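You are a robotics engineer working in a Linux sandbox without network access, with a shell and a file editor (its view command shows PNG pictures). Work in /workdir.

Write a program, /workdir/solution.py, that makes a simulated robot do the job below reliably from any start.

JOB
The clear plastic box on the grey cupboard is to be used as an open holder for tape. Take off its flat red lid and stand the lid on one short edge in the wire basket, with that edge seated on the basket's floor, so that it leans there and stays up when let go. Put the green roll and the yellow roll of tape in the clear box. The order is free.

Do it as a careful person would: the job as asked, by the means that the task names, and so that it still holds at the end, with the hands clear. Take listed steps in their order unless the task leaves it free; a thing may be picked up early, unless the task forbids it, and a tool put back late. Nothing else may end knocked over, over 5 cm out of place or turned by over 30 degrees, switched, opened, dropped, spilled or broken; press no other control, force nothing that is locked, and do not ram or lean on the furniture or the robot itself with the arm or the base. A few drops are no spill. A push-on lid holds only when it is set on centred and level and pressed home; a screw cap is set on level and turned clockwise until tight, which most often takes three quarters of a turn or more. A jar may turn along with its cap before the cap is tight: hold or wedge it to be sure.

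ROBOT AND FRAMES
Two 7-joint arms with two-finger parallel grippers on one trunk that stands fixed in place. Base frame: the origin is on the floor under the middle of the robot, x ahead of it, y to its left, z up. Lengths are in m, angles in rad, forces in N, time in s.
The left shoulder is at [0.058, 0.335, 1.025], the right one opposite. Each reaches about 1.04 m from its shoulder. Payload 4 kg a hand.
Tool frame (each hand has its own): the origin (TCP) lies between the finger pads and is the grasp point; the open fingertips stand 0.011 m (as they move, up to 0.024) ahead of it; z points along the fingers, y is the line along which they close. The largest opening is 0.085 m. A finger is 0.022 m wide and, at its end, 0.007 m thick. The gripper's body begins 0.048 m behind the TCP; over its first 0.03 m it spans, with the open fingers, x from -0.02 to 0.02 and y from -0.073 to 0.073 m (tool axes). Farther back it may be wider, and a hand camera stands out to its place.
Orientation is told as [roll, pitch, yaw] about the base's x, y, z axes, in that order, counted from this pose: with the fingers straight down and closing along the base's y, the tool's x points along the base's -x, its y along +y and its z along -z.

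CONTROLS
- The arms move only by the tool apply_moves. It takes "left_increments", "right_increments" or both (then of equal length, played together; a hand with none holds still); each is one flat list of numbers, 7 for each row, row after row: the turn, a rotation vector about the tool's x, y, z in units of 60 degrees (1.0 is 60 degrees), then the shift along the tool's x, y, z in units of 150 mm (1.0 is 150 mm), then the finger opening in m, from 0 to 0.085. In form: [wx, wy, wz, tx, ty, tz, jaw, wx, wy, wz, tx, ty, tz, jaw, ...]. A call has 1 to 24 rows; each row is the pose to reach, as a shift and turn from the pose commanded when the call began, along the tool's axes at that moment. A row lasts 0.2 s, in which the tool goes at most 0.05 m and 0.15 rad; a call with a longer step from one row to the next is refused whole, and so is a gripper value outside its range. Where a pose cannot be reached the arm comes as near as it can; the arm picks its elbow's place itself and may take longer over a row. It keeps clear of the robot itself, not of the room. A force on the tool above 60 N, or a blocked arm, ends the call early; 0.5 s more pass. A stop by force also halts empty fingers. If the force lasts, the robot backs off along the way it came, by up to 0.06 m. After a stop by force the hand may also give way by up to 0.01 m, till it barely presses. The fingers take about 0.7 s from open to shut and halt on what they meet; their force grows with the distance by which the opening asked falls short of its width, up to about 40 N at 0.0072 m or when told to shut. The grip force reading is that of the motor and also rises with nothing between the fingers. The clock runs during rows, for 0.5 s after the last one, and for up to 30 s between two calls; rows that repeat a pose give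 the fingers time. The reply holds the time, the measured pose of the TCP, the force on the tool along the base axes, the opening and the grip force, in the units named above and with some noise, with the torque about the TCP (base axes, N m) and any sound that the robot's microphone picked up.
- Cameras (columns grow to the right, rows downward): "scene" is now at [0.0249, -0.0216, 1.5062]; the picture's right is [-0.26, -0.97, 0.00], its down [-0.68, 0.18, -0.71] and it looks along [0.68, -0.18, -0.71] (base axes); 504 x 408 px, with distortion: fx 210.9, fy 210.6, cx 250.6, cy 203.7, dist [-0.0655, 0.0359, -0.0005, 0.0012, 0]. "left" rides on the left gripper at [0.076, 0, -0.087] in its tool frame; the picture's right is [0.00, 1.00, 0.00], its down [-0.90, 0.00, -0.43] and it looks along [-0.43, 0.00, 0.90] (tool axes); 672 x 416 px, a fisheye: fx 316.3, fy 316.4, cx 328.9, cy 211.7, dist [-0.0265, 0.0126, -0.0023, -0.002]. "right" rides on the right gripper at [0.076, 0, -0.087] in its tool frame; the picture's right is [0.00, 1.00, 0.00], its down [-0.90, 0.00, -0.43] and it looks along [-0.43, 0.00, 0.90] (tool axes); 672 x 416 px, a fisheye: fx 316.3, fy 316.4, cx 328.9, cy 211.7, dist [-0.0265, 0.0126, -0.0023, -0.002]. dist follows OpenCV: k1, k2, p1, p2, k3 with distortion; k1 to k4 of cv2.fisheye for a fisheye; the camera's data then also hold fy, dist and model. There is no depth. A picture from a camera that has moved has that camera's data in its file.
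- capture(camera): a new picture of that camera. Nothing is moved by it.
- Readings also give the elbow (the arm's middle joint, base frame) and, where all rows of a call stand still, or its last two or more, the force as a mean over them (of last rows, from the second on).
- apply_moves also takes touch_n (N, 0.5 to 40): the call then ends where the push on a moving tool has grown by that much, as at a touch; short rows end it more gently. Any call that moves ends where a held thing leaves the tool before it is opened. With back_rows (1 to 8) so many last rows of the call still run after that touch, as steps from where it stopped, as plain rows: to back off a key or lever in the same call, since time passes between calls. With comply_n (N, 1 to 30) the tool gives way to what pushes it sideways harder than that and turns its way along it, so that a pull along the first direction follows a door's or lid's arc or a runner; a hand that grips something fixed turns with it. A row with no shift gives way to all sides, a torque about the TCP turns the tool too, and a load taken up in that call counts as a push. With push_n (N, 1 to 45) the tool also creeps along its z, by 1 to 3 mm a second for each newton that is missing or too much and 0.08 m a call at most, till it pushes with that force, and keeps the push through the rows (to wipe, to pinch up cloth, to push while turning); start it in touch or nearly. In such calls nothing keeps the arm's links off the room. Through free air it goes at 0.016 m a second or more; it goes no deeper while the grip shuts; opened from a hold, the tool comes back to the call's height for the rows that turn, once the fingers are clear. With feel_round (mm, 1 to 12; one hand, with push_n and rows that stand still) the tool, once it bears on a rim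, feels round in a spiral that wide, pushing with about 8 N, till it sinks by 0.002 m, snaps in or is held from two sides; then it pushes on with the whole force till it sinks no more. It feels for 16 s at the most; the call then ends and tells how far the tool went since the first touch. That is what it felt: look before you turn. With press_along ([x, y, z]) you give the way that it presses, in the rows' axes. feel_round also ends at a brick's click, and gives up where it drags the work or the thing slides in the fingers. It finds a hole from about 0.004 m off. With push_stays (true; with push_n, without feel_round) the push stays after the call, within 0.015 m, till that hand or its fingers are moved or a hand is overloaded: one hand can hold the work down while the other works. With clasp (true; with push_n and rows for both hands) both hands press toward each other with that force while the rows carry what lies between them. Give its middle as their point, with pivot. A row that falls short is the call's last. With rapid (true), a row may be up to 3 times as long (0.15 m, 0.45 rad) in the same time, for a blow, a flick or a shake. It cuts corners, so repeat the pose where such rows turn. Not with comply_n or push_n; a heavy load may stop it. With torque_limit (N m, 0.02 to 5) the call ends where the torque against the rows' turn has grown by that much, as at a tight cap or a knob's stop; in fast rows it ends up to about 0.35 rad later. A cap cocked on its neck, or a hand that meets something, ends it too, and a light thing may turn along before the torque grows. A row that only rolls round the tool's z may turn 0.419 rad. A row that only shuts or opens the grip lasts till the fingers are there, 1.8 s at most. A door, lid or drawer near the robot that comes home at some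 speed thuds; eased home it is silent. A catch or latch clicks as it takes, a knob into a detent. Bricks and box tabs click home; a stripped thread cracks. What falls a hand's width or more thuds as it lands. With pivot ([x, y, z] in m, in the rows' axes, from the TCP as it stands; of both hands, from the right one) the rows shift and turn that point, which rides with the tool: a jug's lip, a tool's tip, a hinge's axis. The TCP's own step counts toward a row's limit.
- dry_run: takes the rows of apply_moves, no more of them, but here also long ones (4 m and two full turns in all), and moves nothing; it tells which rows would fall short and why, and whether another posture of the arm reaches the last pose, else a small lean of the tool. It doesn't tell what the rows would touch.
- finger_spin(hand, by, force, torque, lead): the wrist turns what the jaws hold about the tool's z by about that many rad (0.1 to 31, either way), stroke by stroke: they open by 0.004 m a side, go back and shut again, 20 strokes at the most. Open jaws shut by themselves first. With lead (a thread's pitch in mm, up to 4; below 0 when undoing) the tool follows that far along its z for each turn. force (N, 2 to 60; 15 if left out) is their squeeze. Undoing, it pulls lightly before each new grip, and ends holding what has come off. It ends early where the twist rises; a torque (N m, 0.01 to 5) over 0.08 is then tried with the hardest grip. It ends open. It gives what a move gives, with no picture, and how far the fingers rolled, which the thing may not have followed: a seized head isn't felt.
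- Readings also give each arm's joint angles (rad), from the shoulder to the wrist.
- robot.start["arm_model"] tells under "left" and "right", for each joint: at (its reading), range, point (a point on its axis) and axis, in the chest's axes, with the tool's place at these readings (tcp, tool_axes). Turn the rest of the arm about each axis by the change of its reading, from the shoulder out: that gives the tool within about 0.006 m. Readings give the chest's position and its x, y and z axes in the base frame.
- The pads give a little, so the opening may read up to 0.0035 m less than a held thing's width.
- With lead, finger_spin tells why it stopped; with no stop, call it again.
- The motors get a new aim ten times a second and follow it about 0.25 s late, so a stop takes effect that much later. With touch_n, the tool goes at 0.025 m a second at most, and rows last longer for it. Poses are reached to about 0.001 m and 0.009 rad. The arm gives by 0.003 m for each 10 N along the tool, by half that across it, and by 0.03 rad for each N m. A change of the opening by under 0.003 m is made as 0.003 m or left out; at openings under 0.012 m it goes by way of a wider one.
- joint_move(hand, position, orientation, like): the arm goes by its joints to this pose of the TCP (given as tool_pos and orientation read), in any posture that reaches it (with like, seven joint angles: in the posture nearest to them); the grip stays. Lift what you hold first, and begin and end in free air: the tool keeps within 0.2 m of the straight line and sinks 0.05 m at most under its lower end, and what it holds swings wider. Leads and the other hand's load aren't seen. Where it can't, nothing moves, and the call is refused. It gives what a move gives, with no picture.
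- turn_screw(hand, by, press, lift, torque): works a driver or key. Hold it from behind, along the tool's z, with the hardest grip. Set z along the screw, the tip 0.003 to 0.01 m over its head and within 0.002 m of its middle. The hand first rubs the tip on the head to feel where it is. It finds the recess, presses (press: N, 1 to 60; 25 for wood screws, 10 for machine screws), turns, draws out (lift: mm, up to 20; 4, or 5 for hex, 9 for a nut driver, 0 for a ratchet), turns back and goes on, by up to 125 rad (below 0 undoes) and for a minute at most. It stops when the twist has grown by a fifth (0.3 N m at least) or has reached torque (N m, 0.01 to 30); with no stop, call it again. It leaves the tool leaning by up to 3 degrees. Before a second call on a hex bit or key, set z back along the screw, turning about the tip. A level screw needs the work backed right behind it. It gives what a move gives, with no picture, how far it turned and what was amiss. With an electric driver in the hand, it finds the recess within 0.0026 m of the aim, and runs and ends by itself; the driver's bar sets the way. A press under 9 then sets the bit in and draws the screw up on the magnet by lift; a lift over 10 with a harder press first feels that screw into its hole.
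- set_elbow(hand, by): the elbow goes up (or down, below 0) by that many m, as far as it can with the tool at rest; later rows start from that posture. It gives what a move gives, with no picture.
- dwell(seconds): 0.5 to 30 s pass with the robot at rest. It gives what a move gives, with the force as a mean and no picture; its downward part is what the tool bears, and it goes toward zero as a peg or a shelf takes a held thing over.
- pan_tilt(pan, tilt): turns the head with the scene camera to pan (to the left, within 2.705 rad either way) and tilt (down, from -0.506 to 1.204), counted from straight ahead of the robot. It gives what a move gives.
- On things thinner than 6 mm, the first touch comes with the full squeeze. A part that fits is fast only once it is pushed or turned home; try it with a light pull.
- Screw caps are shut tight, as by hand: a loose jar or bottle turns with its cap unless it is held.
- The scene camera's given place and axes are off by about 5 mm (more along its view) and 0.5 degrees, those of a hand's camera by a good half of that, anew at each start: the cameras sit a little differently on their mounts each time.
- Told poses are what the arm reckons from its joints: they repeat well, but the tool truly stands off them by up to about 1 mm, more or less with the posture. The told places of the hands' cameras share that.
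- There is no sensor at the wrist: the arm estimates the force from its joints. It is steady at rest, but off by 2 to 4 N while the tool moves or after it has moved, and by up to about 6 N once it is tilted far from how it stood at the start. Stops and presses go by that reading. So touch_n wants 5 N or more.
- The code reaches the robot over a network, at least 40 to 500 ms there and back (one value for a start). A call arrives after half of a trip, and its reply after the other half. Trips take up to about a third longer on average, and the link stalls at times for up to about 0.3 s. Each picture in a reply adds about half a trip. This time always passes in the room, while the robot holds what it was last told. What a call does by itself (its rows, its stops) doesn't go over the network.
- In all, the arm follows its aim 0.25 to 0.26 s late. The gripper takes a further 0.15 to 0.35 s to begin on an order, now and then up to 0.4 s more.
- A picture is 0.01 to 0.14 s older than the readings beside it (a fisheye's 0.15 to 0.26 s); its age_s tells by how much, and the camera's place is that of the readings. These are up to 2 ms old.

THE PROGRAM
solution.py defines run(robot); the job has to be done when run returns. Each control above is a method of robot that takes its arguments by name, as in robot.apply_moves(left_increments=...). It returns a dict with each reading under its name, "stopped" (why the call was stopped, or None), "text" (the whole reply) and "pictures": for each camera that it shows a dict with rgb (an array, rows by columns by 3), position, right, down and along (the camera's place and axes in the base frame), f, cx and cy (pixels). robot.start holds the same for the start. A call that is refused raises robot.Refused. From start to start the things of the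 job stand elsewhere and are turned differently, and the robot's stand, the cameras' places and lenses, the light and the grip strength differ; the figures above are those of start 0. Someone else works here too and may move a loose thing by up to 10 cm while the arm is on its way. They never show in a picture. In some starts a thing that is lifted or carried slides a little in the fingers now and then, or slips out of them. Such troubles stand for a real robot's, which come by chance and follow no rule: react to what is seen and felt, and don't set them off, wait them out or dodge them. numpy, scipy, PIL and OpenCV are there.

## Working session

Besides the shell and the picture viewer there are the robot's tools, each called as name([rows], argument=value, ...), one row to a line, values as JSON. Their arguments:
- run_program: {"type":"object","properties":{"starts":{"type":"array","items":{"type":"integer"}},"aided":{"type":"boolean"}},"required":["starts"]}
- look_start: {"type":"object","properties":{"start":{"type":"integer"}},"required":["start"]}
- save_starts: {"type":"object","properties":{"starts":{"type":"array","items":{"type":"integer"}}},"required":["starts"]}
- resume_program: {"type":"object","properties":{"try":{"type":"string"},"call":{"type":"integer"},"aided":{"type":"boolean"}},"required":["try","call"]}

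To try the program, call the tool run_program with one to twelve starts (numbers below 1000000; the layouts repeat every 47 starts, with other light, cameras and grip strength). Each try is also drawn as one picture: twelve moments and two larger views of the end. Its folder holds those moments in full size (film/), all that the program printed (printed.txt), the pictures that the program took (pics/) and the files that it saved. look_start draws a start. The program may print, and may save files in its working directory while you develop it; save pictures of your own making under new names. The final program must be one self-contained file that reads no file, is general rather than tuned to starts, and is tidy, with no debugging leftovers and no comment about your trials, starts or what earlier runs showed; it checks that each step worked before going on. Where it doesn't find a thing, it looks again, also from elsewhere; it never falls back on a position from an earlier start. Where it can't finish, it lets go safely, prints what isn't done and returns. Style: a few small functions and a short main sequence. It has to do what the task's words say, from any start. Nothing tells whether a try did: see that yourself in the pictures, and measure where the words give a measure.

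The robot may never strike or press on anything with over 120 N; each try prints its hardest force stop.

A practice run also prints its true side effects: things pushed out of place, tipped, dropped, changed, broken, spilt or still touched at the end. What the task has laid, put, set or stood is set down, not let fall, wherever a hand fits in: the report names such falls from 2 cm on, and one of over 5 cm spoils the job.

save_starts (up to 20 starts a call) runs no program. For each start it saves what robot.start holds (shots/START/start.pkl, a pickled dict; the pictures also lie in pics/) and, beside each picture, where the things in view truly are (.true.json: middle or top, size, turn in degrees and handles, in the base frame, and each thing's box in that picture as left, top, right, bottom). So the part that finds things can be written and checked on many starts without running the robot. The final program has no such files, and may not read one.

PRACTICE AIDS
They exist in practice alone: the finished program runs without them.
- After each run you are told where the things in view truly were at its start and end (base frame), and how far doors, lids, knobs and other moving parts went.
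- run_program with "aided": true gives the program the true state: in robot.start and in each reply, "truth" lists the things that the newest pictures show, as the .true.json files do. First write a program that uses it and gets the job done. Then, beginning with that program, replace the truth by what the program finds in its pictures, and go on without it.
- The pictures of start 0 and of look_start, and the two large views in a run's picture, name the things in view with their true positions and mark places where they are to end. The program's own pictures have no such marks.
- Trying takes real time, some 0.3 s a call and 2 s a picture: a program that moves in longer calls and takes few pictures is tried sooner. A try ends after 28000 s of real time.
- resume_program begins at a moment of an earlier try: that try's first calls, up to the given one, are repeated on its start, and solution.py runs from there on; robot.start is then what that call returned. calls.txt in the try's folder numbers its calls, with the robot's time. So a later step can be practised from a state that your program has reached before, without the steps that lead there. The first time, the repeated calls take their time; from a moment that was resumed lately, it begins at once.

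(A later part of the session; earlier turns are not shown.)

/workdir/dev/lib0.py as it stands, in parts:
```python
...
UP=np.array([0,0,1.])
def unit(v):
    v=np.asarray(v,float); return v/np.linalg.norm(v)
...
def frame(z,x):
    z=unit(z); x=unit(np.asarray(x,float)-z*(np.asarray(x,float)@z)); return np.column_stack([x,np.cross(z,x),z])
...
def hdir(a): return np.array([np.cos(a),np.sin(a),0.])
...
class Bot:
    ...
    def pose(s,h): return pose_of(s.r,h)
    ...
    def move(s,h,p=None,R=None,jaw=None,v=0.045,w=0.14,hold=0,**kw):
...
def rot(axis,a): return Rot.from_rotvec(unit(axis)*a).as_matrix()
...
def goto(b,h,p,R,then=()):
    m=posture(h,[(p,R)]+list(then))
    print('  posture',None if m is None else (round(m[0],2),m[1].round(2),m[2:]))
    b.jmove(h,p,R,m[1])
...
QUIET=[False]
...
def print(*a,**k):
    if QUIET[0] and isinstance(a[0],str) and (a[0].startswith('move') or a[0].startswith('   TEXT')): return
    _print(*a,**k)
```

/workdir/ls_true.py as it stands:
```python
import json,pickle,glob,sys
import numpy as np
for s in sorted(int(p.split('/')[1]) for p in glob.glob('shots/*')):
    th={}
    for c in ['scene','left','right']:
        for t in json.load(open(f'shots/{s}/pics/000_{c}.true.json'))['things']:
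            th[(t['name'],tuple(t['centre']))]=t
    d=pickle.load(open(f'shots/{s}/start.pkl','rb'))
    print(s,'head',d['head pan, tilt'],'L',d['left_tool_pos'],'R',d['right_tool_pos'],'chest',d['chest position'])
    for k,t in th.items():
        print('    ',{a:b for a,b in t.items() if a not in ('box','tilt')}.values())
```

View /workdir/runs/014_start13/film.png

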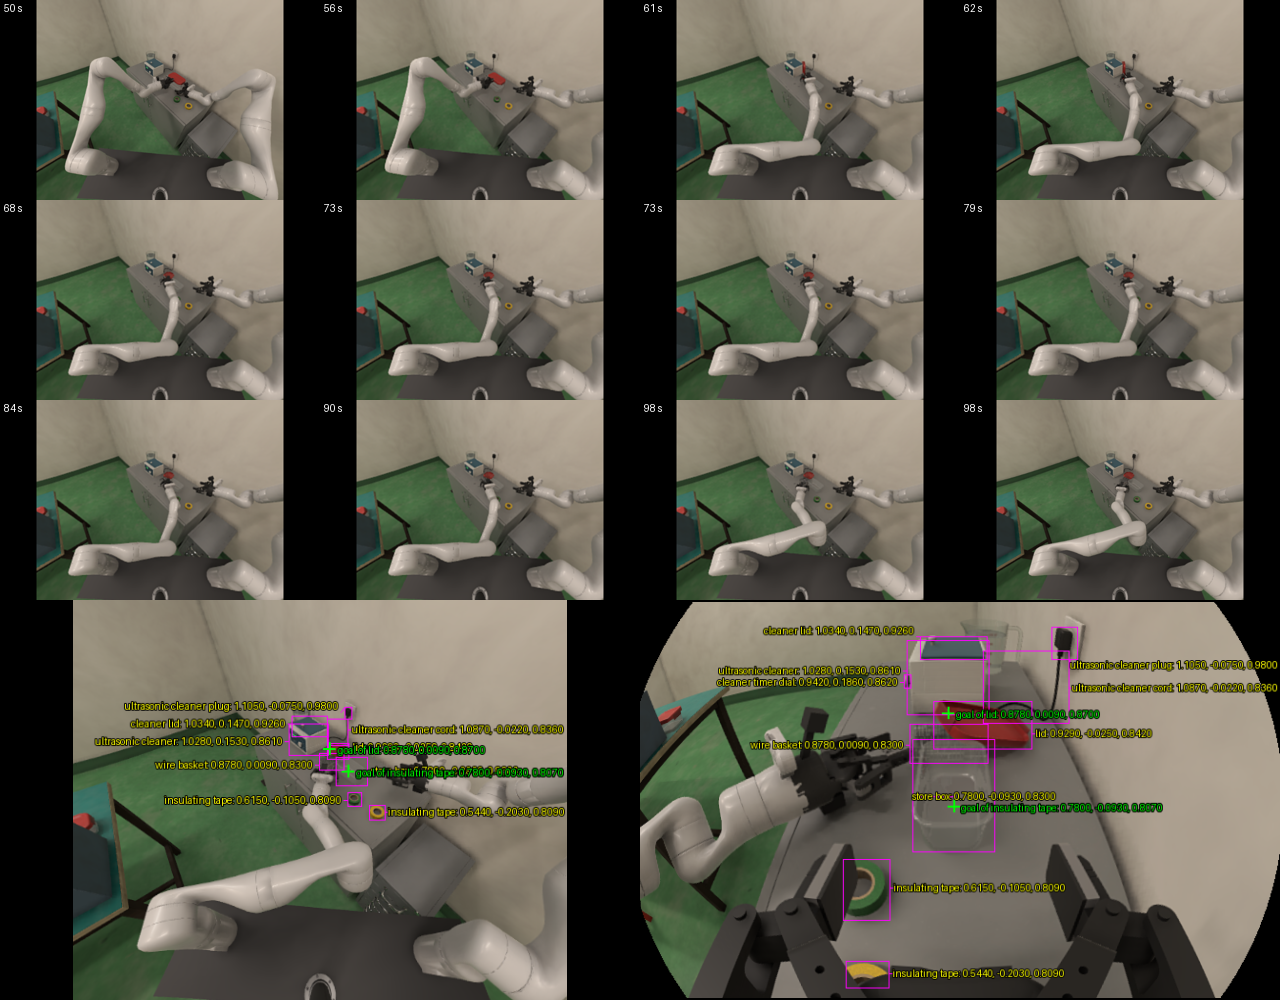

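```bash
cd /workdir && python3 ls_true.py | cut -c1-200; cat dev/e7.py
```

```text
0 head [-0.26, 0.787] L [0.4276, 0.1706, 1.0972] R [0.4226, -0.1799, 1.1062] chest [-0.0, -0.0, 1.025]
     dict_values(['store box', [0.849, -0.03, 0.83], [0.162, 0.09, 0.061], 45.0, [0.8, 0.861]])
     dict_values(['lid', [0.849, -0.03, 0.859], [0.17, 0.098, 0.017], 45.0, [0.851, 0.868]])
     dict_values(['wire basket', [1.012, 0.067, 0.83], [0.124, 0.077, 0.06], 124.0, [0.8, 0.86]])
     dict_values(['insulating tape', [0.673, 0.058, 0.809], [0.062, 0.062, 0.019], -8.0, [0.8, 0.819]])
     dict_values(['insulating tape', [0.707, -0.272, 0.809], [0.062, 0.062, 0.019], -174.0, [0.8, 0.819]])
1 head [0.909, 0.89] L [0.36, 0.5142, 1.0927] R [0.374, 0.0374, 1.1177] chest [-0.0, 0.0, 1.0247]
     dict_values(['store box', [0.623, 0.523, 0.83], [0.162, 0.09, 0.061], 90.0, [0.8, 0.861]])
     dict_values(['lid', [0.623, 0.523, 0.859], [0.17, 0.098, 0.017], 90.0, [0.851, 0.868]])
     dict_values(['wire basket', [0.757, 0.665, 0.83], [0.124, 0.077, 0.06], -176.0, [0.8, 0.86]])
     dict_values(['insulating tape', [0.438, 0.591, 0.809], [0.062, 0.062, 0.019], -157.0, [0.8, 0.819]])
     dict_values(['insulating tape', [0.583, 0.378, 0.809], [0.062, 0.062, 0.019], -53.0, [0.8, 0.819]])
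     dict_values(['buffed ring', [0.496, 0.635, 0.801], [0.024, 0.023, 0.003], -160.0, [0.8, 0.803]])
     dict_values(['buffed ring', [0.507, 0.668, 0.801], [0.024, 0.023, 0.003], 100.0, [0.8, 0.803]])
     dict_values(['buffed ring', [0.495, 0.703, 0.801], [0.024, 0.023, 0.003], 0.0, [0.8, 0.803]])
     dict_values(['cleaner timer dial', [0.53, 0.833, 0.862], [[0.527, 0.833, 0.862]], 'turns', [1.0, 0.0, 0.0], [0.54, 0.833, 0.862], 0.0, [0.0, 150.0]])
2 head [-0.375, 0.611] L [0.4368, 0.1442, 1.1246] R [0.402, -0.2229, 1.1426] chest [0.0001, -0.0001, 1.0247]
     dict_values(['store box', [0.777, -0.028, 0.83], [0.162, 0.09, 0.061], 41.0, [0.8, 0.861]])
     dict_values(['lid', [0.777, -0.028, 0.859], [0.17, 0.098, 0.017], 41.0, [0.851, 0.868]])
     dict_values(['wire basket', [0.961, 0.015, 0.83], [0.124, 0.077, 0.06], 94.0, [0.8, 0.86]])
     dict_values(['insulating tape', [0.62, 0.018, 0.809], [0.062, 0.062, 0.019], -17.0, [0.8, 0.819]])
     dict_values(['insulating tape', [0.538, -0.137, 0.809], [0.062, 0.062, 0.019], -170.0, [0.8, 0.819]])
3 head [-0.01, 0.648] L [0.4317, 0.1585, 1.1312] R [0.4605, -0.289, 1.0939] chest [-0.0001, 0.0, 1.0249]
     dict_values(['store box', [0.826, -0.099, 0.83], [0.162, 0.09, 0.061], 40.0, [0.8, 0.861]])
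     dict_values(['lid', [0.826, -0.099, 0.859], [0.17, 0.098, 0.017], 40.0, [0.851, 0.868]])
     dict_values(['wire basket', [1.002, -0.139, 0.83], [0.124, 0.077, 0.06], -143.0, [0.8, 0.86]])
     dict_values(['insulating tape', [0.76, 0.023, 0.809], [0.062, 0.062, 0.019], 29.0, [0.8, 0.819]])
     dict_values(['insulating tape', [0.514, -0.224, 0.809], [0.062, 0.062, 0.019], 8.0, [0.8, 0.819]])
4 head [-0.045, 0.709] L [0.3431, 0.1538, 1.1778] R [0.3527, -0.131, 1.1618] chest [0.0, -0.0001, 1.0251]
     dict_values(['store box', [0.835, 0.049, 0.83], [0.162, 0.09, 0.061], 48.0, [0.8, 0.861]])
     dict_values(['lid', [0.835, 0.049, 0.859], [0.17, 0.098, 0.017], 48.0, [0.851, 0.868]])
     dict_values(['wire basket', [0.91, 0.183, 0.83], [0.124, 0.077, 0.06], -132.0, [0.8, 0.86]])
     dict_values(['insulating tape', [0.756, 0.138, 0.809], [0.062, 0.062, 0.019], 37.0, [0.8, 0.819]])
     dict_values(['insulating tape', [0.624, 0.089, 0.809], [0.062, 0.062, 0.019], -94.0, [0.8, 0.819]])
5 head [0.009, 0.808] L [0.35, 0.1381, 1.1813] R [0.4573, -0.2936, 1.0952] chest [-0.0002, -0.0, 1.025]
     dict_values(['store box', [0.818, -0.073, 0.83], [0.162, 0.09, 0.061], 41.0, [0.8, 0.861]])
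     dict_values(['lid', [0.818, -0.073, 0.859], [0.17, 0.098, 0.017], 41.0, [0.851, 0.868]])
     dict_values(['wire basket', [0.97, -0.127, 0.83], [0.124, 0.077, 0.06], -23.0, [0.8, 0.86]])
     dict_values(['insulating tape', [0.736, 0.06, 0.809], [0.062, 0.062, 0.019], 87.0, [0.8, 0.819]])
     dict_values(['insulating tape', [0.592, -0.267, 0.809], [0.062, 0.062, 0.019], 35.0, [0.8, 0.819]])
6 head [0.229, 0.707] L [0.3492, 0.139, 1.1779] R [0.4229, -0.1805, 1.0956] chest [-0.0001, 0.0, 1.0247]
     dict_values(['store box', [0.741, 0.055, 0.83], [0.162, 0.09, 0.061], 50.0, [0.8, 0.861]])
     dict_values(['lid', [0.741, 0.055, 0.859], [0.17, 0.098, 0.017], 50.0, [0.851, 0.868]])
     dict_values(['wire basket', [0.857, 0.014, 0.83], [0.124, 0.077, 0.06], -133.0, [0.8, 0.86]])
     dict_values(['insulating tape', [0.688, -0.067, 0.809], [0.062, 0.062, 0.019], 47.0, [0.8, 0.819]])
     dict_values(['insulating tape', [0.519, -0.05, 0.809], [0.062, 0.062, 0.019], -113.0, [0.8, 0.819]])
7 head [-0.152, 0.733] L [0.3504, 0.1383, 1.1804] R [0.409, -0.2101, 1.1234] chest [0.0002, -0.0001, 1.0248]
     dict_values(['store box', [0.8, -0.098, 0.83], [0.162, 0.09, 0.061], 39.0, [0.8, 0.861]])
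     dict_values(['lid', [0.8, -0.098, 0.859], [0.17, 0.098, 0.017], 39.0, [0.851, 0.868]])
     dict_values(['wire basket', [0.922, -0.018, 0.83], [0.124, 0.077, 0.06], 129.0, [0.8, 0.86]])
     dict_values(['insulating tape', [0.644, -0.02, 0.809], [0.062, 0.062, 0.019], -10.0, [0.8, 0.819]])
     dict_values(['insulating tape', [0.537, -0.09, 0.809], [0.062, 0.062, 0.019], -110.0, [0.8, 0.819]])
8 head [0.061, 0.757] L [0.4216, 0.1834, 1.1299] R [0.4177, -0.1936, 1.1333] chest [0.0002, -0.0, 1.0248]
     dict_values(['store box', [0.838, 0.06, 0.83], [0.162, 0.09, 0.061], 50.0, [0.8, 0.861]])
     dict_values(['lid', [0.838, 0.06, 0.859], [0.17, 0.098, 0.017], 50.0, [0.851, 0.868]])
     dict_values(['wire basket', [0.973, 0.013, 0.83], [0.124, 0.077, 0.06], 5.0, [0.8, 0.86]])
     dict_values(['insulating tape', [0.746, 0.166, 0.809], [0.062, 0.062, 0.019], 110.0, [0.8, 0.819]])
     dict_values(['insulating tape', [0.813, -0.119, 0.809], [0.062, 0.062, 0.019], 161.0, [0.8, 0.819]])
9 head [-0.086, 0.935] L [0.4192, 0.1889, 1.094] R [0.4239, -0.1771, 1.1366] chest [0.0, -0.0002, 1.0247]
     dict_values(['store box', [0.756, 0.041, 0.83], [0.162, 0.09, 0.061], 50.0, [0.8, 0.861]])
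     dict_values(['lid', [0.756, 0.041, 0.859], [0.17, 0.098, 0.017], 50.0, [0.851, 0.868]])
     dict_values(['wire basket', [0.828, 0.177, 0.83], [0.124, 0.077, 0.06], -130.0, [0.8, 0.86]])
     dict_values(['insulating tape', [0.868, 0.01, 0.809], [0.062, 0.062, 0.019], -45.0, [0.8, 0.819]])
     dict_values(['insulating tape', [0.443, -0.041, 0.809], [0.062, 0.062, 0.019], 170.0, [0.8, 0.819]])
     dict_values(['buffed ring', [0.732, 0.209, 0.801], [0.024, 0.023, 0.003], 160.0, [0.8, 0.803]])
10 head [0.044, 0.899] L [0.3992, 0.2264, 1.1708] R [0.4244, -0.1771, 1.1033] chest [-0.0001, 0.0, 1.0248]
     dict_values(['store box', [0.845, 0.071, 0.83], [0.162, 0.09, 0.061], 51.0, [0.8, 0.861]])
     dict_values(['lid', [0.845, 0.071, 0.859], [0.17, 0.098, 0.017], 51.0, [0.851, 0.868]])
     dict_values(['wire basket', [0.914, 0.208, 0.83], [0.124, 0.077, 0.06], -129.0, [0.8, 0.86]])
     dict_values(['insulating tape', [0.712, -0.041, 0.809], [0.062, 0.062, 0.019], -14.0, [0.8, 0.819]])
     dict_values(['insulating tape', [0.632, 0.049, 0.809], [0.062, 0.062, 0.019], -6.0, [0.8, 0.819]])
11 head [0.119, 0.716] L [0.4435, 0.1212, 1.1353] R [0.3488, -0.1416, 1.1629] chest [-0.0002, -0.0001, 1.0247]
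     dict_values(['store box', [0.806, -0.094, 0.83], [0.162, 0.09, 0.061], 42.0, [0.8, 0.861]])
     dict_values(['lid', [0.806, -0.094, 0.859], [0.17, 0.098, 0.017], 42.0, [0.851, 0.868]])
     dict_values(['wire basket', [0.896, 0.031, 0.83], [0.124, 0.077, 0.06], -138.0, [0.8, 0.86]])
     dict_values(['insulating tape', [0.772, 0.129, 0.809], [0.062, 0.062, 0.019], -172.0, [0.8, 0.819]])
     dict_values(['insulating tape', [0.678, -0.194, 0.809], [0.062, 0.062, 0.019], -137.0, [0.8, 0.819]])
12 head [-0.113, 0.719] L [0.4212, 0.1853, 1.1489] R [0.4227, -0.1822, 1.1208] chest [0.0001, -0.0, 1.0248]
     dict_values(['store box', [0.8, 0.043, 0.83], [0.162, 0.09, 0.061], 47.0, [0.8, 0.861]])
     dict_values(['lid', [0.8, 0.043, 0.859], [0.17, 0.098, 0.017], 47.0, [0.851, 0.868]])
     dict_values(['wire basket', [0.926, 0.137, 0.83], [0.124, 0.077, 0.06], 129.0, [0.8, 0.86]])
     dict_values(['insulating tape', [0.633, 0.061, 0.809], [0.062, 0.062, 0.019], 24.0, [0.8, 0.819]])
     dict_values(['insulating tape', [0.566, -0.169, 0.809], [0.062, 0.062, 0.019], -58.0, [0.8, 0.819]])
13 head [0.072, 0.888] L [0.4395, 0.135, 1.1099] R [0.4501, -0.3057, 1.0927] chest [-0.0001, 0.0, 1.0249]
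     dict_values(['store box', [0.78, -0.094, 0.83], [0.162, 0.09, 0.061], 43.0, [0.8, 0.861]])
     dict_values(['lid', [0.78, -0.094, 0.859], [0.17, 0.098, 0.017], 43.0, [0.851, 0.868]])
     dict_values(['wire basket', [0.876, 0.01, 0.83], [0.124, 0.077, 0.06], 136.0, [0.8, 0.86]])
     dict_values(['insulating tape', [0.615, -0.105, 0.809], [0.062, 0.062, 0.019], -49.0, [0.8, 0.819]])
     dict_values(['insulating tape', [0.544, -0.203, 0.809], [0.062, 0.062, 0.019], 36.0, [0.8, 0.819]])
14 head [-0.016, 0.862] L [0.4359, 0.1462, 1.1137] R [0.4221, -0.1823, 1.0748] chest [-0.0, 0.0, 1.0249]
     dict_values(['store box', [0.798, 0.0, 0.83], [0.162, 0.09, 0.061], 47.0, [0.8, 0.861]])
     dict_values(['lid', [0.798, 0.0, 0.859], [0.17, 0.098, 0.017], 47.0, [0.851, 0.868]])
     dict_values(['wire basket', [0.877, 0.132, 0.83], [0.124, 0.077, 0.06], -133.0, [0.8, 0.86]])
     dict_values(['insulating tape', [0.618, -0.05, 0.809], [0.062, 0.062, 0.019], -164.0, [0.8, 0.819]])
     dict_values(['insulating tape', [0.601, -0.24, 0.809], [0.062, 0.062, 0.019], -104.0, [0.8, 0.819]])
15 head [-0.084, 0.82] L [0.3991, 0.2283, 1.1269] R [0.4237, -0.1784, 1.1267] chest [0.0001, -0.0001, 1.0249]
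     dict_values(['store box', [0.798, 0.026, 0.83], [0.162, 0.09, 0.061], 46.0, [0.8, 0.861]])
     dict_values(['lid', [0.798, 0.026, 0.859], [0.17, 0.098, 0.017], 46.0, [0.851, 0.868]])
     dict_values(['wire basket', [0.871, 0.351, 0.83], [0.124, 0.077, 0.06], -111.0, [0.8, 0.86]])
     dict_values(['insulating tape', [0.615, -0.087, 0.809], [0.062, 0.062, 0.019], -133.0, [0.8, 0.819]])
     dict_values(['insulating tape', [0.705, 0.12, 0.809], [0.062, 0.062, 0.019], -60.0, [0.8, 0.819]])
16 head [0.679, 0.829] L [0.437, 0.5368, 1.1034] R [0.3749, 0.0328, 1.052] chest [0.0001, 0.0, 1.0248]
     dict_values(['store box', [0.66, 0.537, 0.83], [0.162, 0.09, 0.061], 86.0, [0.8, 0.861]])
     dict_values(['lid', [0.66, 0.537, 0.859], [0.17, 0.098, 0.017], 86.0, [0.851, 0.868]])
     dict_values(['wire basket', [0.809, 0.659, 0.83], [0.124, 0.077, 0.06], -133.0, [0.8, 0.86]])
     dict_values(['insulating tape', [0.53, 0.448, 0.809], [0.062, 0.062, 0.019], 26.0, [0.8, 0.819]])
     dict_values(['insulating tape', [0.557, 0.236, 0.809], [0.062, 0.062, 0.019], -17.0, [0.8, 0.819]])
     dict_values(['buffed ring', [0.541, 0.658, 0.801], [0.024, 0.023, 0.003], -164.0, [0.8, 0.803]])
     dict_values(['buffed ring', [0.555, 0.69, 0.801], [0.024, 0.023, 0.003], 96.0, [0.8, 0.803]])
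     dict_values(['buffed ring', [0.545, 0.726, 0.801], [0.024, 0.023, 0.003], -4.0, [0.8, 0.803]])
     dict_values(['cleaner timer dial', [0.59, 0.853, 0.862], [[0.587, 0.853, 0.862]], 'turns', [1.0, -0.08, 0.0], [0.601, 0.852, 0.862], 0.0, [0.0, 150.0]])
17 head [-0.113, 0.635] L [0.3687, 0.0747, 1.1724] R [0.4107, -0.2067, 1.0926] chest [0.0001, 0.0001, 1.0247]
     dict_values(['store box', [0.752, -0.121, 0.83], [0.162, 0.09, 0.061], 39.0, [0.8, 0.861]])
     dict_values(['lid', [0.752, -0.121, 0.859], [0.17, 0.098, 0.017], 39.0, [0.851, 0.868]])
     dict_values(['wire basket', [0.98, -0.152, 0.83], [0.124, 0.077, 0.06], -149.0, [0.8, 0.86]])
     dict_values(['insulating tape', [0.879, 0.001, 0.809], [0.062, 0.062, 0.019], 139.0, [0.8, 0.819]])
     dict_values(['insulating tape', [0.599, -0.156, 0.809], [0.062, 0.062, 0.019], -177.0, [0.8, 0.819]])
18 head [-0.23, 0.846] L [0.4301, 0.1607, 1.0938] R [0.4292, -0.1654, 1.0775] chest [0.0002, -0.0, 1.0248]
     dict_values(['store box', [0.813, 0.024, 0.83], [0.162, 0.09, 0.061], 50.0, [0.8, 0.861]])
     dict_values(['lid', [0.813, 0.024, 0.859], [0.17, 0.098, 0.017], 50.0, [0.851, 0.868]])
     dict_values(['wire basket', [0.93, -0.053, 0.83], [0.124, 0.077, 0.06], -146.0, [0.8, 0.86]])
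     dict_values(['insulating tape', [0.559, 0.006, 0.809], [0.062, 0.062, 0.019], -45.0, [0.8, 0.819]])
     dict_values(['insulating tape', [0.78, -0.156, 0.809], [0.062, 0.062, 0.019], -16.0, [0.8, 0.819]])
19 head [0.246, 0.85] L [0.4213, 0.1853, 1.1209] R [0.4135, -0.2015, 1.1421] chest [0.0001, 0.0, 1.0248]
     dict_values(['store box', [0.838, -0.029, 0.83], [0.162, 0.09, 0.061], 42.0, [0.8, 0.861]])
     dict_values(['lid', [0.838, -0.029, 0.859], [0.17, 0.098, 0.017], 42.0, [0.851, 0.868]])
     dict_values(['wire basket', [0.927, 0.097, 0.83], [0.124, 0.077, 0.06], -138.0, [0.8, 0.86]])
     dict_values(['insulating tape', [0.713, -0.135, 0.809], [0.062, 0.062, 0.019], 114.0, [0.8, 0.819]])
     dict_values(['insulating tape', [0.58, -0.067, 0.809], [0.062, 0.062, 0.019], -8.0, [0.8, 0.819]])
20 head [-0.182, 0.806] L [0.434, 0.1497, 1.0963] R [0.3837, -0.2543, 1.126] chest [-0.0, 0.0, 1.0248]
     dict_values(['store box', [0.825, -0.137, 0.83], [0.162, 0.09, 0.061], 38.0, [0.8, 0.861]])
     dict_values(['lid', [0.825, -0.137, 0.859], [0.17, 0.098, 0.017], 38.0, [0.851, 0.868]])
     dict_values(['wire basket', [0.754, -0.003, 0.83], [0.124, 0.077, 0.06], -44.0, [0.8, 0.86]])
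     dict_values(['insulating tape', [0.673, -0.067, 0.809], [0.062, 0.062, 0.019], -31.0, [0.8, 0.819]])
     dict_values(['insulating tape', [0.593, -0.113, 0.809], [0.062, 0.062, 0.019], -123.0, [0.8, 0.819]])
21 head [0.049, 0.771] L [0.4227, 0.1812, 1.0782] R [0.4277, -0.1682, 1.1461] chest [0.0001, -0.0001, 1.0247]
     dict_values(['store box', [0.801, -0.045, 0.83], [0.162, 0.09, 0.061], 43.0, [0.8, 0.861]])
     dict_values(['lid', [0.801, -0.045, 0.859], [0.17, 0.098, 0.017], 43.0, [0.851, 0.868]])
     dict_values(['wire basket', [0.996, -0.08, 0.83], [0.124, 0.077, 0.06], -109.0, [0.8, 0.86]])
     dict_values(['insulating tape', [0.877, 0.069, 0.809], [0.062, 0.062, 0.019], -44.0, [0.8, 0.819]])
     dict_values(['insulating tape', [0.571, -0.006, 0.809], [0.062, 0.062, 0.019], -121.0, [0.8, 0.819]])
22 head [0.276, 0.752] L [0.3876, 0.2477, 1.1241] R [0.4523, -0.084, 1.1263] chest [0.0001, 0.0001, 1.0247]
     dict_values(['store box', [0.802, 0.086, 0.83], [0.162, 0.09, 0.061], 49.0, [0.8, 0.861]])
     dict_values(['lid', [0.802, 0.086, 0.859], [0.17, 0.098, 0.017], 49.0, [0.851, 0.868]])
     dict_values(['wire basket', [0.876, 0.22, 0.83], [0.124, 0.077, 0.06], -131.0, [0.8, 0.86]])
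     dict_values(['insulating tape', [0.941, 0.14, 0.809], [0.062, 0.062, 0.019], 66.0, [0.8, 0.819]])
     dict_values(['insulating tape', [0.506, -0.013, 0.809], [0.062, 0.062, 0.019], 150.0, [0.8, 0.819]])
23 head [0.086, 0.974] L [0.4512, 0.0896, 1.091] R [0.3995, -0.2281, 1.0943] chest [-0.0, -0.0, 1.0249]
     dict_values(['store box', [0.768, -0.086, 0.83], [0.162, 0.09, 0.061], 40.0, [0.8, 0.861]])
     dict_values(['lid', [0.768, -0.086, 0.859], [0.17, 0.098, 0.017], 40.0, [0.851, 0.868]])
     dict_values(['wire basket', [0.901, -0.168, 0.83], [0.124, 0.077, 0.06], -76.0, [0.8, 0.86]])
     dict_values(['insulating tape', [0.65, 0.064, 0.809], [0.062, 0.062, 0.019], 81.0, [0.8, 0.819]])
     dict_values(['insulating tape', [0.458, -0.127, 0.809], [0.062, 0.062, 0.019], -158.0, [0.8, 0.819]])
24 head [-0.206, 0.712] L [0.3592, 0.1108, 1.1475] R [0.4121, -0.2036, 1.0931] chest [0.0, -0.0, 1.0249]
     dict_values(['store box', [0.757, -0.022, 0.83], [0.162, 0.09, 0.061], 47.0, [0.8, 0.861]])
     dict_values(['lid', [0.757, -0.022, 0.859], [0.17, 0.098, 0.017], 47.0, [0.851, 0.868]])
     dict_values(['wire basket', [0.875, 0.09, 0.83], [0.124, 0.077, 0.06], -53.0, [0.8, 0.86]])
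     dict_values(['insulating tape', [0.692, 0.078, 0.809], [0.062, 0.062, 0.019], -162.0, [0.8, 0.819]])
     dict_values(['insulating tape', [0.563, -0.134, 0.809], [0.062, 0.062, 0.019], -141.0, [0.8, 0.819]])
25 head [-0.382, 0.675] L [0.3673, 0.084, 1.1386] R [0.416, -0.1955, 1.1289] chest [-0.0, 0.0002, 1.0247]
     dict_values(['store box', [0.815, -0.124, 0.83], [0.162, 0.09, 0.061], 39.0, [0.8, 0.861]])
     dict_values(['lid', [0.815, -0.124, 0.859], [0.17, 0.098, 0.017], 39.0, [0.851, 0.868]])
     dict_values(['wire basket', [0.96, -0.007, 0.83], [0.124, 0.077, 0.06], -55.0, [0.8, 0.86]])
     dict_values(['insulating tape', [0.747, 0.02, 0.809], [0.062, 0.062, 0.019], -134.0, [0.8, 0.819]])
     dict_values(['insulating tape', [0.597, -0.25, 0.809], [0.062, 0.062, 0.019], -133.0, [0.8, 0.819]])
26 head [-0.312, 0.578] L [0.4287, 0.1671, 1.146] R [0.4271, -0.1696, 1.1019] chest [-0.0002, 0.0001, 1.0249]
     dict_values(['store box', [0.796, -0.047, 0.83], [0.162, 0.09, 0.061], 45.0, [0.8, 0.861]])
     dict_values(['lid', [0.796, -0.047, 0.859], [0.17, 0.098, 0.017], 45.0, [0.851, 0.868]])
     dict_values(['wire basket', [1.001, -0.031, 0.83], [0.124, 0.077, 0.06], 19.0, [0.8, 0.86]])
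     dict_values(['insulating tape', [0.683, 0.003, 0.809], [0.062, 0.062, 0.019], 179.0, [0.8, 0.819]])
     dict_values(['insulating tape', [0.545, -0.194, 0.809], [0.062, 0.062, 0.019], -18.0, [0.8, 0.819]])
27 head [0.435, 0.946] L [0.4528, 0.3002, 1.0926] R [0.448, -0.1053, 1.115] chest [-0.0001, -0.0001, 1.0247]
     dict_values(['store box', [0.789, 0.114, 0.83], [0.162, 0.09, 0.061], 51.0, [0.8, 0.861]])
     dict_values(['lid', [0.789, 0.114, 0.859], [0.17, 0.098, 0.017], 51.0, [0.851, 0.868]])
     dict_values(['wire basket', [0.701, 0.223, 0.83], [0.124, 0.077, 0.06], 119.0, [0.8, 0.86]])
     dict_values(['insulating tape', [0.77, 0.393, 0.809], [0.062, 0.062, 0.019], -53.0, [0.8, 0.819]])
     dict_values(['insulating tape', [0.686, -0.07, 0.809], [0.062, 0.062, 0.019], 34.0, [0.8, 0.819]])
28 head [-0.302, 0.707] L [0.4367, 0.1428, 1.0729] R [0.4278, -0.1688, 1.1266] chest [0.0001, -0.0, 1.025]
     dict_values(['store box', [0.798, -0.003, 0.83], [0.162, 0.09, 0.061], 45.0, [0.8, 0.861]])
     dict_values(['lid', [0.798, -0.003, 0.859], [0.17, 0.098, 0.017], 45.0, [0.851, 0.868]])
     dict_values(['wire basket', [0.954, 0.079, 0.83], [0.124, 0.077, 0.06], 110.0, [0.8, 0.86]])
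     dict_values(['insulating tape', [0.545, -0.031, 0.809], [0.062, 0.062, 0.019], -4.0, [0.8, 0.819]])
     dict_values(['insulating tape', [0.6, -0.139, 0.809], [0.062, 0.062, 0.019], 0.0, [0.8, 0.819]])
29 head [-0.185, 0.731] L [0.4515, 0.0869, 1.1085] R [0.3987, -0.2294, 1.1074] chest [0.0002, -0.0, 1.0249]
     dict_values(['store box', [0.796, -0.129, 0.83], [0.162, 0.09, 0.061], 40.0, [0.8, 0.861]])
     dict_values(['lid', [0.796, -0.129, 0.859], [0.17, 0.098, 0.017], 40.0, [0.851, 0.868]])
     dict_values(['wire basket', [0.916, -0.202, 0.83], [0.124, 0.077, 0.06], 107.0, [0.8, 0.86]])
     dict_values(['insulating tape', [0.703, -0.073, 0.809], [0.062, 0.062, 0.019], -136.0, [0.8, 0.819]])
     dict_values(['insulating tape', [0.723, -0.263, 0.809], [0.062, 0.062, 0.019], 94.0, [0.8, 0.819]])
30 head [-0.319, 0.592] L [0.4422, 0.1256, 1.1203] R [0.4164, -0.1946, 1.1579] chest [-0.0, 0.0001, 1.0248]
     dict_values(['store box', [0.831, -0.104, 0.83], [0.162, 0.09, 0.061], 40.0, [0.8, 0.861]])
     dict_values(['lid', [0.831, -0.104, 0.859], [0.17, 0.098, 0.017], 40.0, [0.851, 0.868]])
     dict_values(['wire basket', [0.926, 0.017, 0.83], [0.124, 0.077, 0.06], -140.0, [0.8, 0.86]])
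     dict_values(['insulating tape', [0.65, -0.04, 0.809], [0.062, 0.062, 0.019], -151.0, [0.8, 0.819]])
     dict_values(['insulating tape', [0.59, -0.174, 0.809], [0.062, 0.062, 0.019], 155.0, [0.8, 0.819]])
31 head [-0.204, 0.543] L [0.3557, 0.1222, 1.1682] R [0.4648, -0.281, 1.0855] chest [-0.0001, -0.0001, 1.0245]
     dict_values(['store box', [0.837, -0.013, 0.83], [0.162, 0.09, 0.061], 44.0, [0.8, 0.861]])
     dict_values(['lid', [0.837, -0.013, 0.859], [0.17, 0.098, 0.017], 44.0, [0.851, 0.868]])
     dict_values(['wire basket', [0.936, -0.096, 0.83], [0.124, 0.077, 0.06], -110.0, [0.8, 0.86]])
     dict_values(['insulating tape', [0.686, 0.003, 0.809], [0.062, 0.062, 0.019], 78.0, [0.8, 0.819]])
     dict_values(['insulating tape', [0.617, -0.185, 0.809], [0.062, 0.062, 0.019], 10.0, [0.8, 0.819]])
32 head [0.145, 0.642] L [0.4021, 0.2225, 1.1342] R [0.4254, -0.1752, 1.0775] chest [0.0, -0.0, 1.0247]
     dict_values(['store box', [0.831, 0.002, 0.83], [0.162, 0.09, 0.061], 44.0, [0.8, 0.861]])
     dict_values(['lid', [0.831, 0.002, 0.859], [0.17, 0.098, 0.017], 44.0, [0.851, 0.868]])
     dict_values(['wire basket', [1.014, 0.034, 0.83], [0.124, 0.077, 0.06], 137.0, [0.8, 0.86]])
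     dict_values(['insulating tape', [0.891, 0.126, 0.809], [0.062, 0.062, 0.019], 127.0, [0.8, 0.819]])
     dict_values(['insulating tape', [0.555, -0.081, 0.809], [0.062, 0.062, 0.019], 160.0, [0.8, 0.819]])
33 head [-0.257, 0.775] L [0.359, 0.1127, 1.1525] R [0.4134, -0.2009, 1.1141] chest [0.0001, -0.0, 1.0247]
     dict_values(['store box', [0.757, 0.033, 0.83], [0.162, 0.09, 0.061], 49.0, [0.8, 0.861]])
     dict_values(['lid', [0.757, 0.033, 0.859], [0.17, 0.098, 0.017], 49.0, [0.851, 0.868]])
     dict_values(['wire basket', [0.883, -0.031, 0.83], [0.124, 0.077, 0.06], -102.0, [0.8, 0.86]])
     dict_values(['insulating tape', [0.587, 0.059, 0.809], [0.062, 0.062, 0.019], 85.0, [0.8, 0.819]])
     dict_values(['insulating tape', [0.562, -0.211, 0.809], [0.062, 0.062, 0.019], 170.0, [0.8, 0.819]])
def bframe(b,h,cam=None):
    t=show(b,('wire basket',),cam=cam)['wire basket']
    a=np.radians(t['yaw']); c=np.array(t['centre']); c[2]=0
    return c,hdir(a),hdir(a+np.pi/2)
def run(robot):
    b=Bot(robot)
    h='right'
    p,R=b.pose(h)
    b.move('left',b.pose('left')[0]+[-0.05,0.2,0.05])
    b.move(h,p,rot(UP,-1.8)@R,jaw=0.0)
    c,x,y=bframe(b,h,'scene')
    tip=np.array([0,0,0.0237])
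    # heights, with a nearly upright finger
    R=frame(-UP,x) if False else frame(unit(-UP+0.25*y),y)
    corner=np.array([-0.011,0,0.0237])
    def press(px,py,name,z0):
        c,x,y=bframe(b,h)
        e=c+px*x+py*y+z0*UP
        b.move(h,e+0.04*UP-R@corner,R); b.move(h,e-R@corner,R,v=0.02,hold=2)
        b.move(h,e-0.02*UP-R@corner,R,v=0.001,touch_n=5)
        pm,Rm=b.pose(h); print('PRESS',name,(pm+Rm@corner).round(4),b.r[h+'_wrist_force'])
        bframe(b,h,h)
        b.move(h,e+0.06*UP-R@corner,R,v=0.02)
    press(0.03,-0.012,'floor',0.815)
    press(0.04,-0.038,'long rim',0.84)
    press(0.061,-0.012,'short rim',0.84)
    press(0.0,-0.012,'bar',0.87)
    # inner walls
    def shove(px,py,d,dist,pt,name,z=0.818):
        c,x,y=bframe(b,h)
        e=c+px*x+py*y+z*UP
        b.move(h,e+0.06*UP-R@tip,R); b.move(h,e-R@tip,R,v=0.02)
        b.move(h,e+d*dist-R@tip,R,v=0.002,hold=2)
        c,x,y=bframe(b,h,h); pm,Rm=b.pose(h); q=pm+Rm@pt-c
        print('SHOVE',name,round(q@x,4),round(q@y,4),q[2].round(4))
        b.move(h,e-R@tip,R,v=0.02); b.move(h,e+0.07*UP-R@tip,R)
    shove(0.035,0,x,0.022,tip,'end wall, finger axis')
    shove(0.035,0,y,0.03,np.array([0.011,0,0.0237]),'long wall, leading edge')
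    tl=np.radians(20); c,x,y=bframe(b,h)
    R=frame(y*np.cos(tl)-UP*np.sin(tl),UP); edge=np.array([0.011,0,0.024])
    e=c-0.055*y+0.853*UP
    b.move(h,e+0.06*UP-R@edge,R); b.move(h,e-R@edge,R,v=0.02); b.move(h,e+0.04*y-R@edge,R,v=0.003,hold=2)
    c,x,y=bframe(b,h,h); pm,Rm=b.pose(h); q=pm+Rm@edge-c
    print('SHOVE post',round(q@x,4),round(q@y,4),q[2].round(4))
```

```bash
cd /workdir && grep -E "PRESS|SHOVE" runs/009_start20/printed.txt; cat > dev/e13.py <<'EOF'
def bframe(b,cam=None):
    r=b.robot.capture(camera=cam) if cam else b.r
    t=[t for t in r['truth'] if t['name']=='wire basket'][0]
    a=np.radians(t['yaw']); c=np.array(t['centre']); c[2]=0
    return c,hdir(a),hdir(a+np.pi/2),t
def run(robot):
    b=Bot(robot); h='left'; QUIET[0]=True
    c,x,y,t=bframe(b)
    R=frame(-UP,x); tip=np.array([0,0,0.0237])
    goto(b,h,c+0.03*x+0.95*UP,R)
    b.move(h,jaw=0.0,hold=2); bframe(b,h)
    def press(px,py,name,z0):
        c,x,y,t=bframe(b)
        e=c+px*x+py*y+z0*UP
        b.move(h,e*[1,1,0]+0.885*UP-R@tip,R); b.move(h,e-R@tip,R,v=0.02,hold=2)
        F0=np.array(b.r[h+'_wrist_force'])
        b.move(h,e-0.015*UP-R@tip,R,v=0.0007,touch_n=6)
        pm,Rm=b.pose(h); print('PRESS',name,(pm+Rm@tip).round(4),(b.r[h+'_wrist_force']-F0).round(1),b.r['stopped'],bframe(b,h)[3])
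        b.move(h,e*[1,1,0]+0.885*UP-R@tip,R,v=0.02)
    press(0.035,0.075,'table',0.808)
    press(0.035,0.0,'floor',0.816)
    press(0.04,0.037,'long rim',0.838)
    press(0.062,0,'short rim',0.838)
    press(0.0,0,'bar',0.868)
    def shove(px,py,d,dist,name,z):
        c,x,y,t=bframe(b); Rr=frame(-UP,x)
        e=c+px*x+py*y+z*UP
        b.move(h,e*[1,1,0]+0.885*UP-Rr@tip,Rr); b.move(h,e-Rr@tip,Rr,v=0.02)
        b.move(h,e+(d[0]*x+d[1]*y)*dist-Rr@tip,Rr,v=0.002,hold=2)
        c,x,y,t=bframe(b,h); pm,Rm=b.pose(h); q=pm+Rm@tip-c
        print('SHOVE',name,round(q@x,4),round(q@y,4),q[2].round(4),t['centre'],t['yaw'],t['tilt'],b.r[h+'_wrist_force'])
        b.move(h,e-Rr@tip+0.5*(d[0]*x+d[1]*y)*dist,Rr,v=0.02); b.move(h,e*[1,1,0]+0.885*UP-Rr@tip+0.5*(d[0]*x+d[1]*y)*dist,Rr)
    shove(0.035,0,(1,0),0.022,'end wall deep',0.813)
    shove(0.025,0,(0,1),0.035,'long wall deep',0.813)
    shove(0.025,0,(0,-1),0.035,'long wall deep -',0.813)
    shove(0.035,0,(1,0),0.022,'end wall high',0.826)
    shove(0.025,0,(0,1),0.035,'long wall high',0.826)
EOF
cat dev/lib0.py dev/e13.py > solution.py
```

```text
PRESS floor [ 0.702  -0.0756  0.8926] [-0.2, 0.0, 0.6]
PRESS long rim [ 0.7134 -0.0751  0.8814] [0.2, 1.3, 0.5]
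PRESS short rim [ 0.7205 -0.0755  0.878 ] [0.2, -1.1, 0.4]
PRESS bar [ 0.7236 -0.0758  0.8768] [-0.1, -0.4, -0.2]
SHOVE end wall, finger axis 0.0307 -0.0595 0.8779
SHOVE long wall, leading edge 0.0366 -0.0448 0.8771
SHOVE post 0.0002 -0.0329 0.8533
```

run_program(starts=[27], aided=true)

```text
start 27: the program ran to its end; ended at 98 s after 58 calls; force stops 0; side effects: none; picture: runs/015_start27/film.png
truly, at the start (base frame, m): store box middle [0.789, 0.114, 0.83], turned 51.0 degrees; lid middle [0.789, 0.114, 0.859], turned 51.0 degrees; wire basket middle [0.701, 0.223, 0.83], turned 119.0 degrees; insulating tape middle [0.77, 0.393, 0.809], turned -53.0 degrees; insulating tape middle [0.686, -0.07, 0.809], turned 34.0 degrees
truly, at the end (base frame, m): store box middle [0.789, 0.114, 0.83], turned 51.0 degrees; lid middle [0.789, 0.114, 0.859], turned 51.0 degrees; wire basket middle [0.679, 0.244, 0.83], turned 122.0 degrees; insulating tape middle [0.77, 0.393, 0.809], turned -53.0 degrees; insulating tape middle [0.686, -0.07, 0.809], turned 34.0 degrees; buffed ring middle [0.76, 0.281, 0.801], turned 161.0 degrees; buffed ring middle [0.79, 0.3, 0.801], turned 61.0 degrees; buffed ring middle [0.801, 0.335, 0.801], turned -39.0 degrees; ultrasonic cleaner middle [1.0, 0.393, 0.861], turned -129.0 degrees; cleaner lid middle [1.007, 0.388, 0.926], turned to -0.0 degrees (shut 0.0, open 105.0); ultrasonic cleaner cord middle [1.083, 0.228, 0.836]
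truly, parts that move: cleaner timer dial turns from 0 (shut) to 150 (open) degrees: 0 at the start, 0 to 0 on the way, 0 at the end; cleaner lid turns from 0 (shut) to 105 (open) degrees: -0 at the start, -0 to -0 on the way, -0 at the end; cleaner start key slides from 0 (shut) to 2 (open) mm: -0 at the start, -0 to -0 on the way, -0 at the end; right low cupboard door turns from 0 (shut) to 108 (open) degrees: 0 at the start, 0 to 0 on the way, 0 at the end
  posture (np.float64(0.55), array([-0.  ,  0.88, -0.37,  0.83,  0.28,  1.47, -2.34]), (0.3, False))
jmove left t=15.1 p=[0.6864 0.2495 0.9495] stop=None q=[0.021, 0.883, -0.291, 0.826, 0.222, 1.456, -2.313]
PRESS table [0.618  0.2168 0.8005] [-1.2  0.4  0.3] stopped in row 18 (left hand): the force on the tool changed by as much as was asked; the commanded pose now lies on the row's line, as far along as the tool got {'name': 'wire basket', 'centre': [0.701, 0.223, 0.83], 'size': [0.124, 0.077, 0.06], 'yaw': 119.0, 'tilt': 0, 'foot_top_z': [0.8, 0.86]}
PRESS floor [0.6848 0.2535 0.8075] [-0.2 -0.5 -0.3] stopped in row 21 (left hand): the force on the tool changed by as much as was asked; the commanded pose now lies on the row's line, as far along as the tool got {'name': 'wire basket', 'centre': [0.701, 0.223, 0.83], 'size': [0.124, 0.077, 0.06], 'yaw': 119.0, 'tilt': 0, 'foot_top_z': [0.8, 0.86]}
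PRESS long rim [0.6493 0.2409 0.8324] [-0.7 -0.3  0.7] stopped in row 15 (left hand): the force on the tool changed by as much as was asked; the commanded pose now lies on the row's line, as far along as the tool got {'name': 'wire basket', 'centre': [0.701, 0.223, 0.83], 'size': [0.124, 0.077, 0.06], 'yaw': 119.0, 'tilt': 0, 'foot_top_z': [0.8, 0.86]}
PRESS short rim [0.6703 0.2771 0.8289] [0.4 0.4 1.3] stopped in row 19 (left hand): the force on the tool changed by as much as was asked; the commanded pose now lies on the row's line, as far along as the tool got {'name': 'wire basket', 'centre': [0.701, 0.224, 0.838], 'size': [0.124, 0.077, 0.06], 'yaw': 119.0, 'tilt': 11, 'foot_top_z': [0.797, 0.88]}
PRESS bar [0.7013 0.2227 0.8605] [-0.2  0.4  1.3] stopped in row 18 (left hand): the force on the tool changed by as much as was asked; the commanded pose now lies on the row's line, as far along as the tool got {'name': 'wire basket', 'centre': [0.701, 0.223, 0.83], 'size': [0.124, 0.077, 0.06], 'yaw': 119.0, 'tilt': 0, 'foot_top_z': [0.8, 0.86]}
SHOVE end wall deep 0.0458 -0.0001 0.8123 [0.696, 0.233, 0.83] 119.0 0 [-0.2, 0.1, 0.5]
SHOVE long wall deep 0.0256 0.0215 0.8131 [0.685, 0.229, 0.83] 124.0 0 [1.0, 1.0, 0.4]
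SHOVE long wall deep - 0.0254 -0.0206 0.813 [0.694, 0.237, 0.83] 118.0 0 [-0.9, 1.1, 0.0]
SHOVE end wall high 0.046 0.0004 0.8259 [0.689, 0.247, 0.83] 118.0 0 [-1.0, 1.1, 1.1]
SHOVE long wall high 0.0246 0.0233 0.8257 [0.679, 0.244, 0.83] 122.0 0 [0.2, 0.2, 0.3]
```

```bash
cd /workdir && cat > dev/e14.py <<'EOF'
def bframe(b,cam=None,name='wire basket'):
    r=b.robot.capture(camera=cam) if cam else b.r
    t=[t for t in r['truth'] if t['name']==name][0]
    a=np.radians(t['yaw']); c=np.array(t['centre']); c[2]=0
    return c,hdir(a),hdir(a+np.pi/2),t
def run(robot):
    b=Bot(robot); h='left'; QUIET[0]=True
    c,x,y,t=bframe(b)
    R=frame(-UP,x); tip=np.array([0,0,0.0242])
    goto(b,h,c+0.03*x+0.95*UP,R)
    b.move(h,jaw=0.0,hold=2); bframe(b,h)
    def shove(px,py,d,dist,name,z,ang,obj='wire basket'):
        c,x,y,t=bframe(b,name=obj); Rr=frame(-UP,rot(UP,np.radians(ang))@x); d=unit(d)
        e=c+px*x+py*y+z*UP; D=(d[0]*x+d[1]*y)
        b.move(h,e*[1,1,0]+0.885*UP-Rr@tip,Rr); b.move(h,e-Rr@tip,Rr,v=0.02)
        b.move(h,e+D*dist-Rr@tip,Rr,v=0.002,hold=2)
        c,x,y,t=bframe(b,h,obj); pm,Rm=b.pose(h); q=pm+Rm@tip-c
        print('SHOVE',name,round(q@x,4),round(q@y,4),q[2].round(4),'ang',np.degrees(np.arctan2(Rm[:,0]@y,Rm[:,0]@x)).round(1),t['centre'],t['yaw'],t['tilt'],b.r[h+'_wrist_force'])
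        b.move(h,e-Rr@tip+0.4*D*dist,Rr,v=0.02); b.move(h,e*[1,1,0]+0.885*UP-Rr@tip+0.4*D*dist,Rr)
    shove(0.025,0,(0,1),0.028,'long wall in, width dir',0.826,90)
    shove(0.025,0,(0,-1),0.028,'long wall in -, width dir',0.826,90)
    shove(0.025,0,(0,1),0.028,'long wall in deep, width dir',0.818,90)
    shove(0.035,0,(1,0),0.022,'end wall in, thick dir',0.826,90)
    shove(0.085,0,(-1,0),0.017,'end wall out, thick dir',0.826,90)
    shove(0.085,0,(-1,0),0.017,'end wall out, width dir',0.826,0)
    shove(0.085,0,(-1,0),0.017,'end wall out low, width dir',0.806,0)
    shove(0.02,0.06,(0,-1),0.016,'long wall out, width dir',0.826,90)
    shove(0.0,0.06,(0,-1),0.016,'post out, width dir',0.826,90)
    shove(0.0,0.06,(0,-1),0.02,'post out high, width dir',0.85,90)
    shove(0.025,0,(-1,0),0.017,'bar side, width dir',0.85,0)
EOF
cat dev/lib0.py dev/e14.py > solution.py
```

```text
(no output)
```

run_program(starts=[27], aided=true)

```text
start 27: the program ran to its end; ended at 90 s after 69 calls; force stops 0; side effects: none; picture: runs/016_start27/film.png
truly, at the start (base frame, m): store box middle [0.789, 0.114, 0.83], turned 51.0 degrees; lid middle [0.789, 0.114, 0.859], turned 51.0 degrees; wire basket middle [0.701, 0.223, 0.83], turned 119.0 degrees; insulating tape middle [0.77, 0.393, 0.809], turned -53.0 degrees; insulating tape middle [0.686, -0.07, 0.809], turned 34.0 degrees
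truly, at the end (base frame, m): store box middle [0.789, 0.114, 0.83], turned 51.0 degrees; lid middle [0.789, 0.114, 0.859], turned 51.0 degrees; wire basket middle [0.708, 0.21, 0.83], turned 119.0 degrees; insulating tape middle [0.77, 0.393, 0.809], turned -53.0 degrees; insulating tape middle [0.686, -0.07, 0.809], turned 34.0 degrees; buffed ring middle [0.76, 0.281, 0.801], turned 161.0 degrees; buffed ring middle [0.79, 0.3, 0.801], turned 61.0 degrees; buffed ring middle [0.801, 0.335, 0.801], turned -39.0 degrees; ultrasonic cleaner middle [1.0, 0.393, 0.861], turned -129.0 degrees; cleaner lid middle [1.007, 0.388, 0.926], turned to -0.0 degrees (shut 0.0, open 105.0); ultrasonic cleaner cord middle [1.083, 0.228, 0.836]; ultrasonic cleaner plug middle [1.108, 0.178, 0.98], turned -129.0 degrees
truly, parts that move: cleaner timer dial turns from 0 (shut) to 150 (open) degrees: 0 at the start, 0 to 0 on the way, 0 at the end; cleaner lid turns from 0 (shut) to 105 (open) degrees: -0 at the start, -0 to -0 on the way, -0 at the end; cleaner start key slides from 0 (shut) to 2 (open) mm: -0 at the start, -0 to -0 on the way, -0 at the end; right low cupboard door turns from 0 (shut) to 108 (open) degrees: 0 at the start, 0 to 0 on the way, 0 at the end
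  posture (np.float64(0.55), array([-0.  ,  0.88, -0.37,  0.83,  0.28,  1.47, -2.34]), (0.3, False))
jmove left t=15.1 p=[0.6864 0.2495 0.9501] stop=None q=[0.024, 0.881, -0.286, 0.827, 0.222, 1.456, -2.309]
SHOVE long wall in, width dir 0.0248 0.0117 0.866 ang 82.3 [0.701, 0.223, 0.83] 119.0 0 [-0.3, 1.2, 0.0]
SHOVE long wall in -, width dir 0.0265 0.0111 0.8536 ang 83.1 [0.701, 0.223, 0.83] 119.0 0 [-0.3, -0.4, 0.4]
SHOVE long wall in deep, width dir 0.0265 0.0177 0.8379 ang 85.1 [0.701, 0.223, 0.83] 119.0 0 [-0.8, -0.2, 1.3]
SHOVE end wall in, thick dir 0.0345 0.0148 0.8347 ang 86.0 [0.701, 0.223, 0.83] 119.0 0 [-0.4, -0.2, 0.8]
SHOVE end wall out, thick dir 0.0692 0.0001 0.8258 ang 90.2 [0.701, 0.222, 0.83] 119.0 0 [-0.7, 2.0, 0.4]
SHOVE end wall out, width dir 0.0731 0.0009 0.8261 ang 0.2 [0.704, 0.218, 0.83] 119.0 0 [-0.7, 2.1, 0.7]
SHOVE end wall out low, width dir 0.0721 0.0004 0.8061 ang 0.2 [0.706, 0.214, 0.83] 119.0 0 [-0.5, 1.7, 0.5]
SHOVE long wall out, width dir 0.0221 0.0569 0.8645 ang 84.2 [0.706, 0.214, 0.83] 119.0 0 [0.3, 0.4, 0.9]
SHOVE post out, width dir 0.0204 0.0579 0.8589 ang 84.2 [0.706, 0.214, 0.83] 119.0 0 [-1.8, 0.3, 0.3]
SHOVE post out high, width dir 0.0184 0.0589 0.8565 ang 84.2 [0.706, 0.214, 0.83] 119.0 0 [-1.2, 0.5, 0.2]
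SHOVE bar side, width dir 0.0126 -0.0004 0.8507 ang -0.3 [0.708, 0.21, 0.83] 119.0 0 [-0.6, 1.9, 0.5]
```

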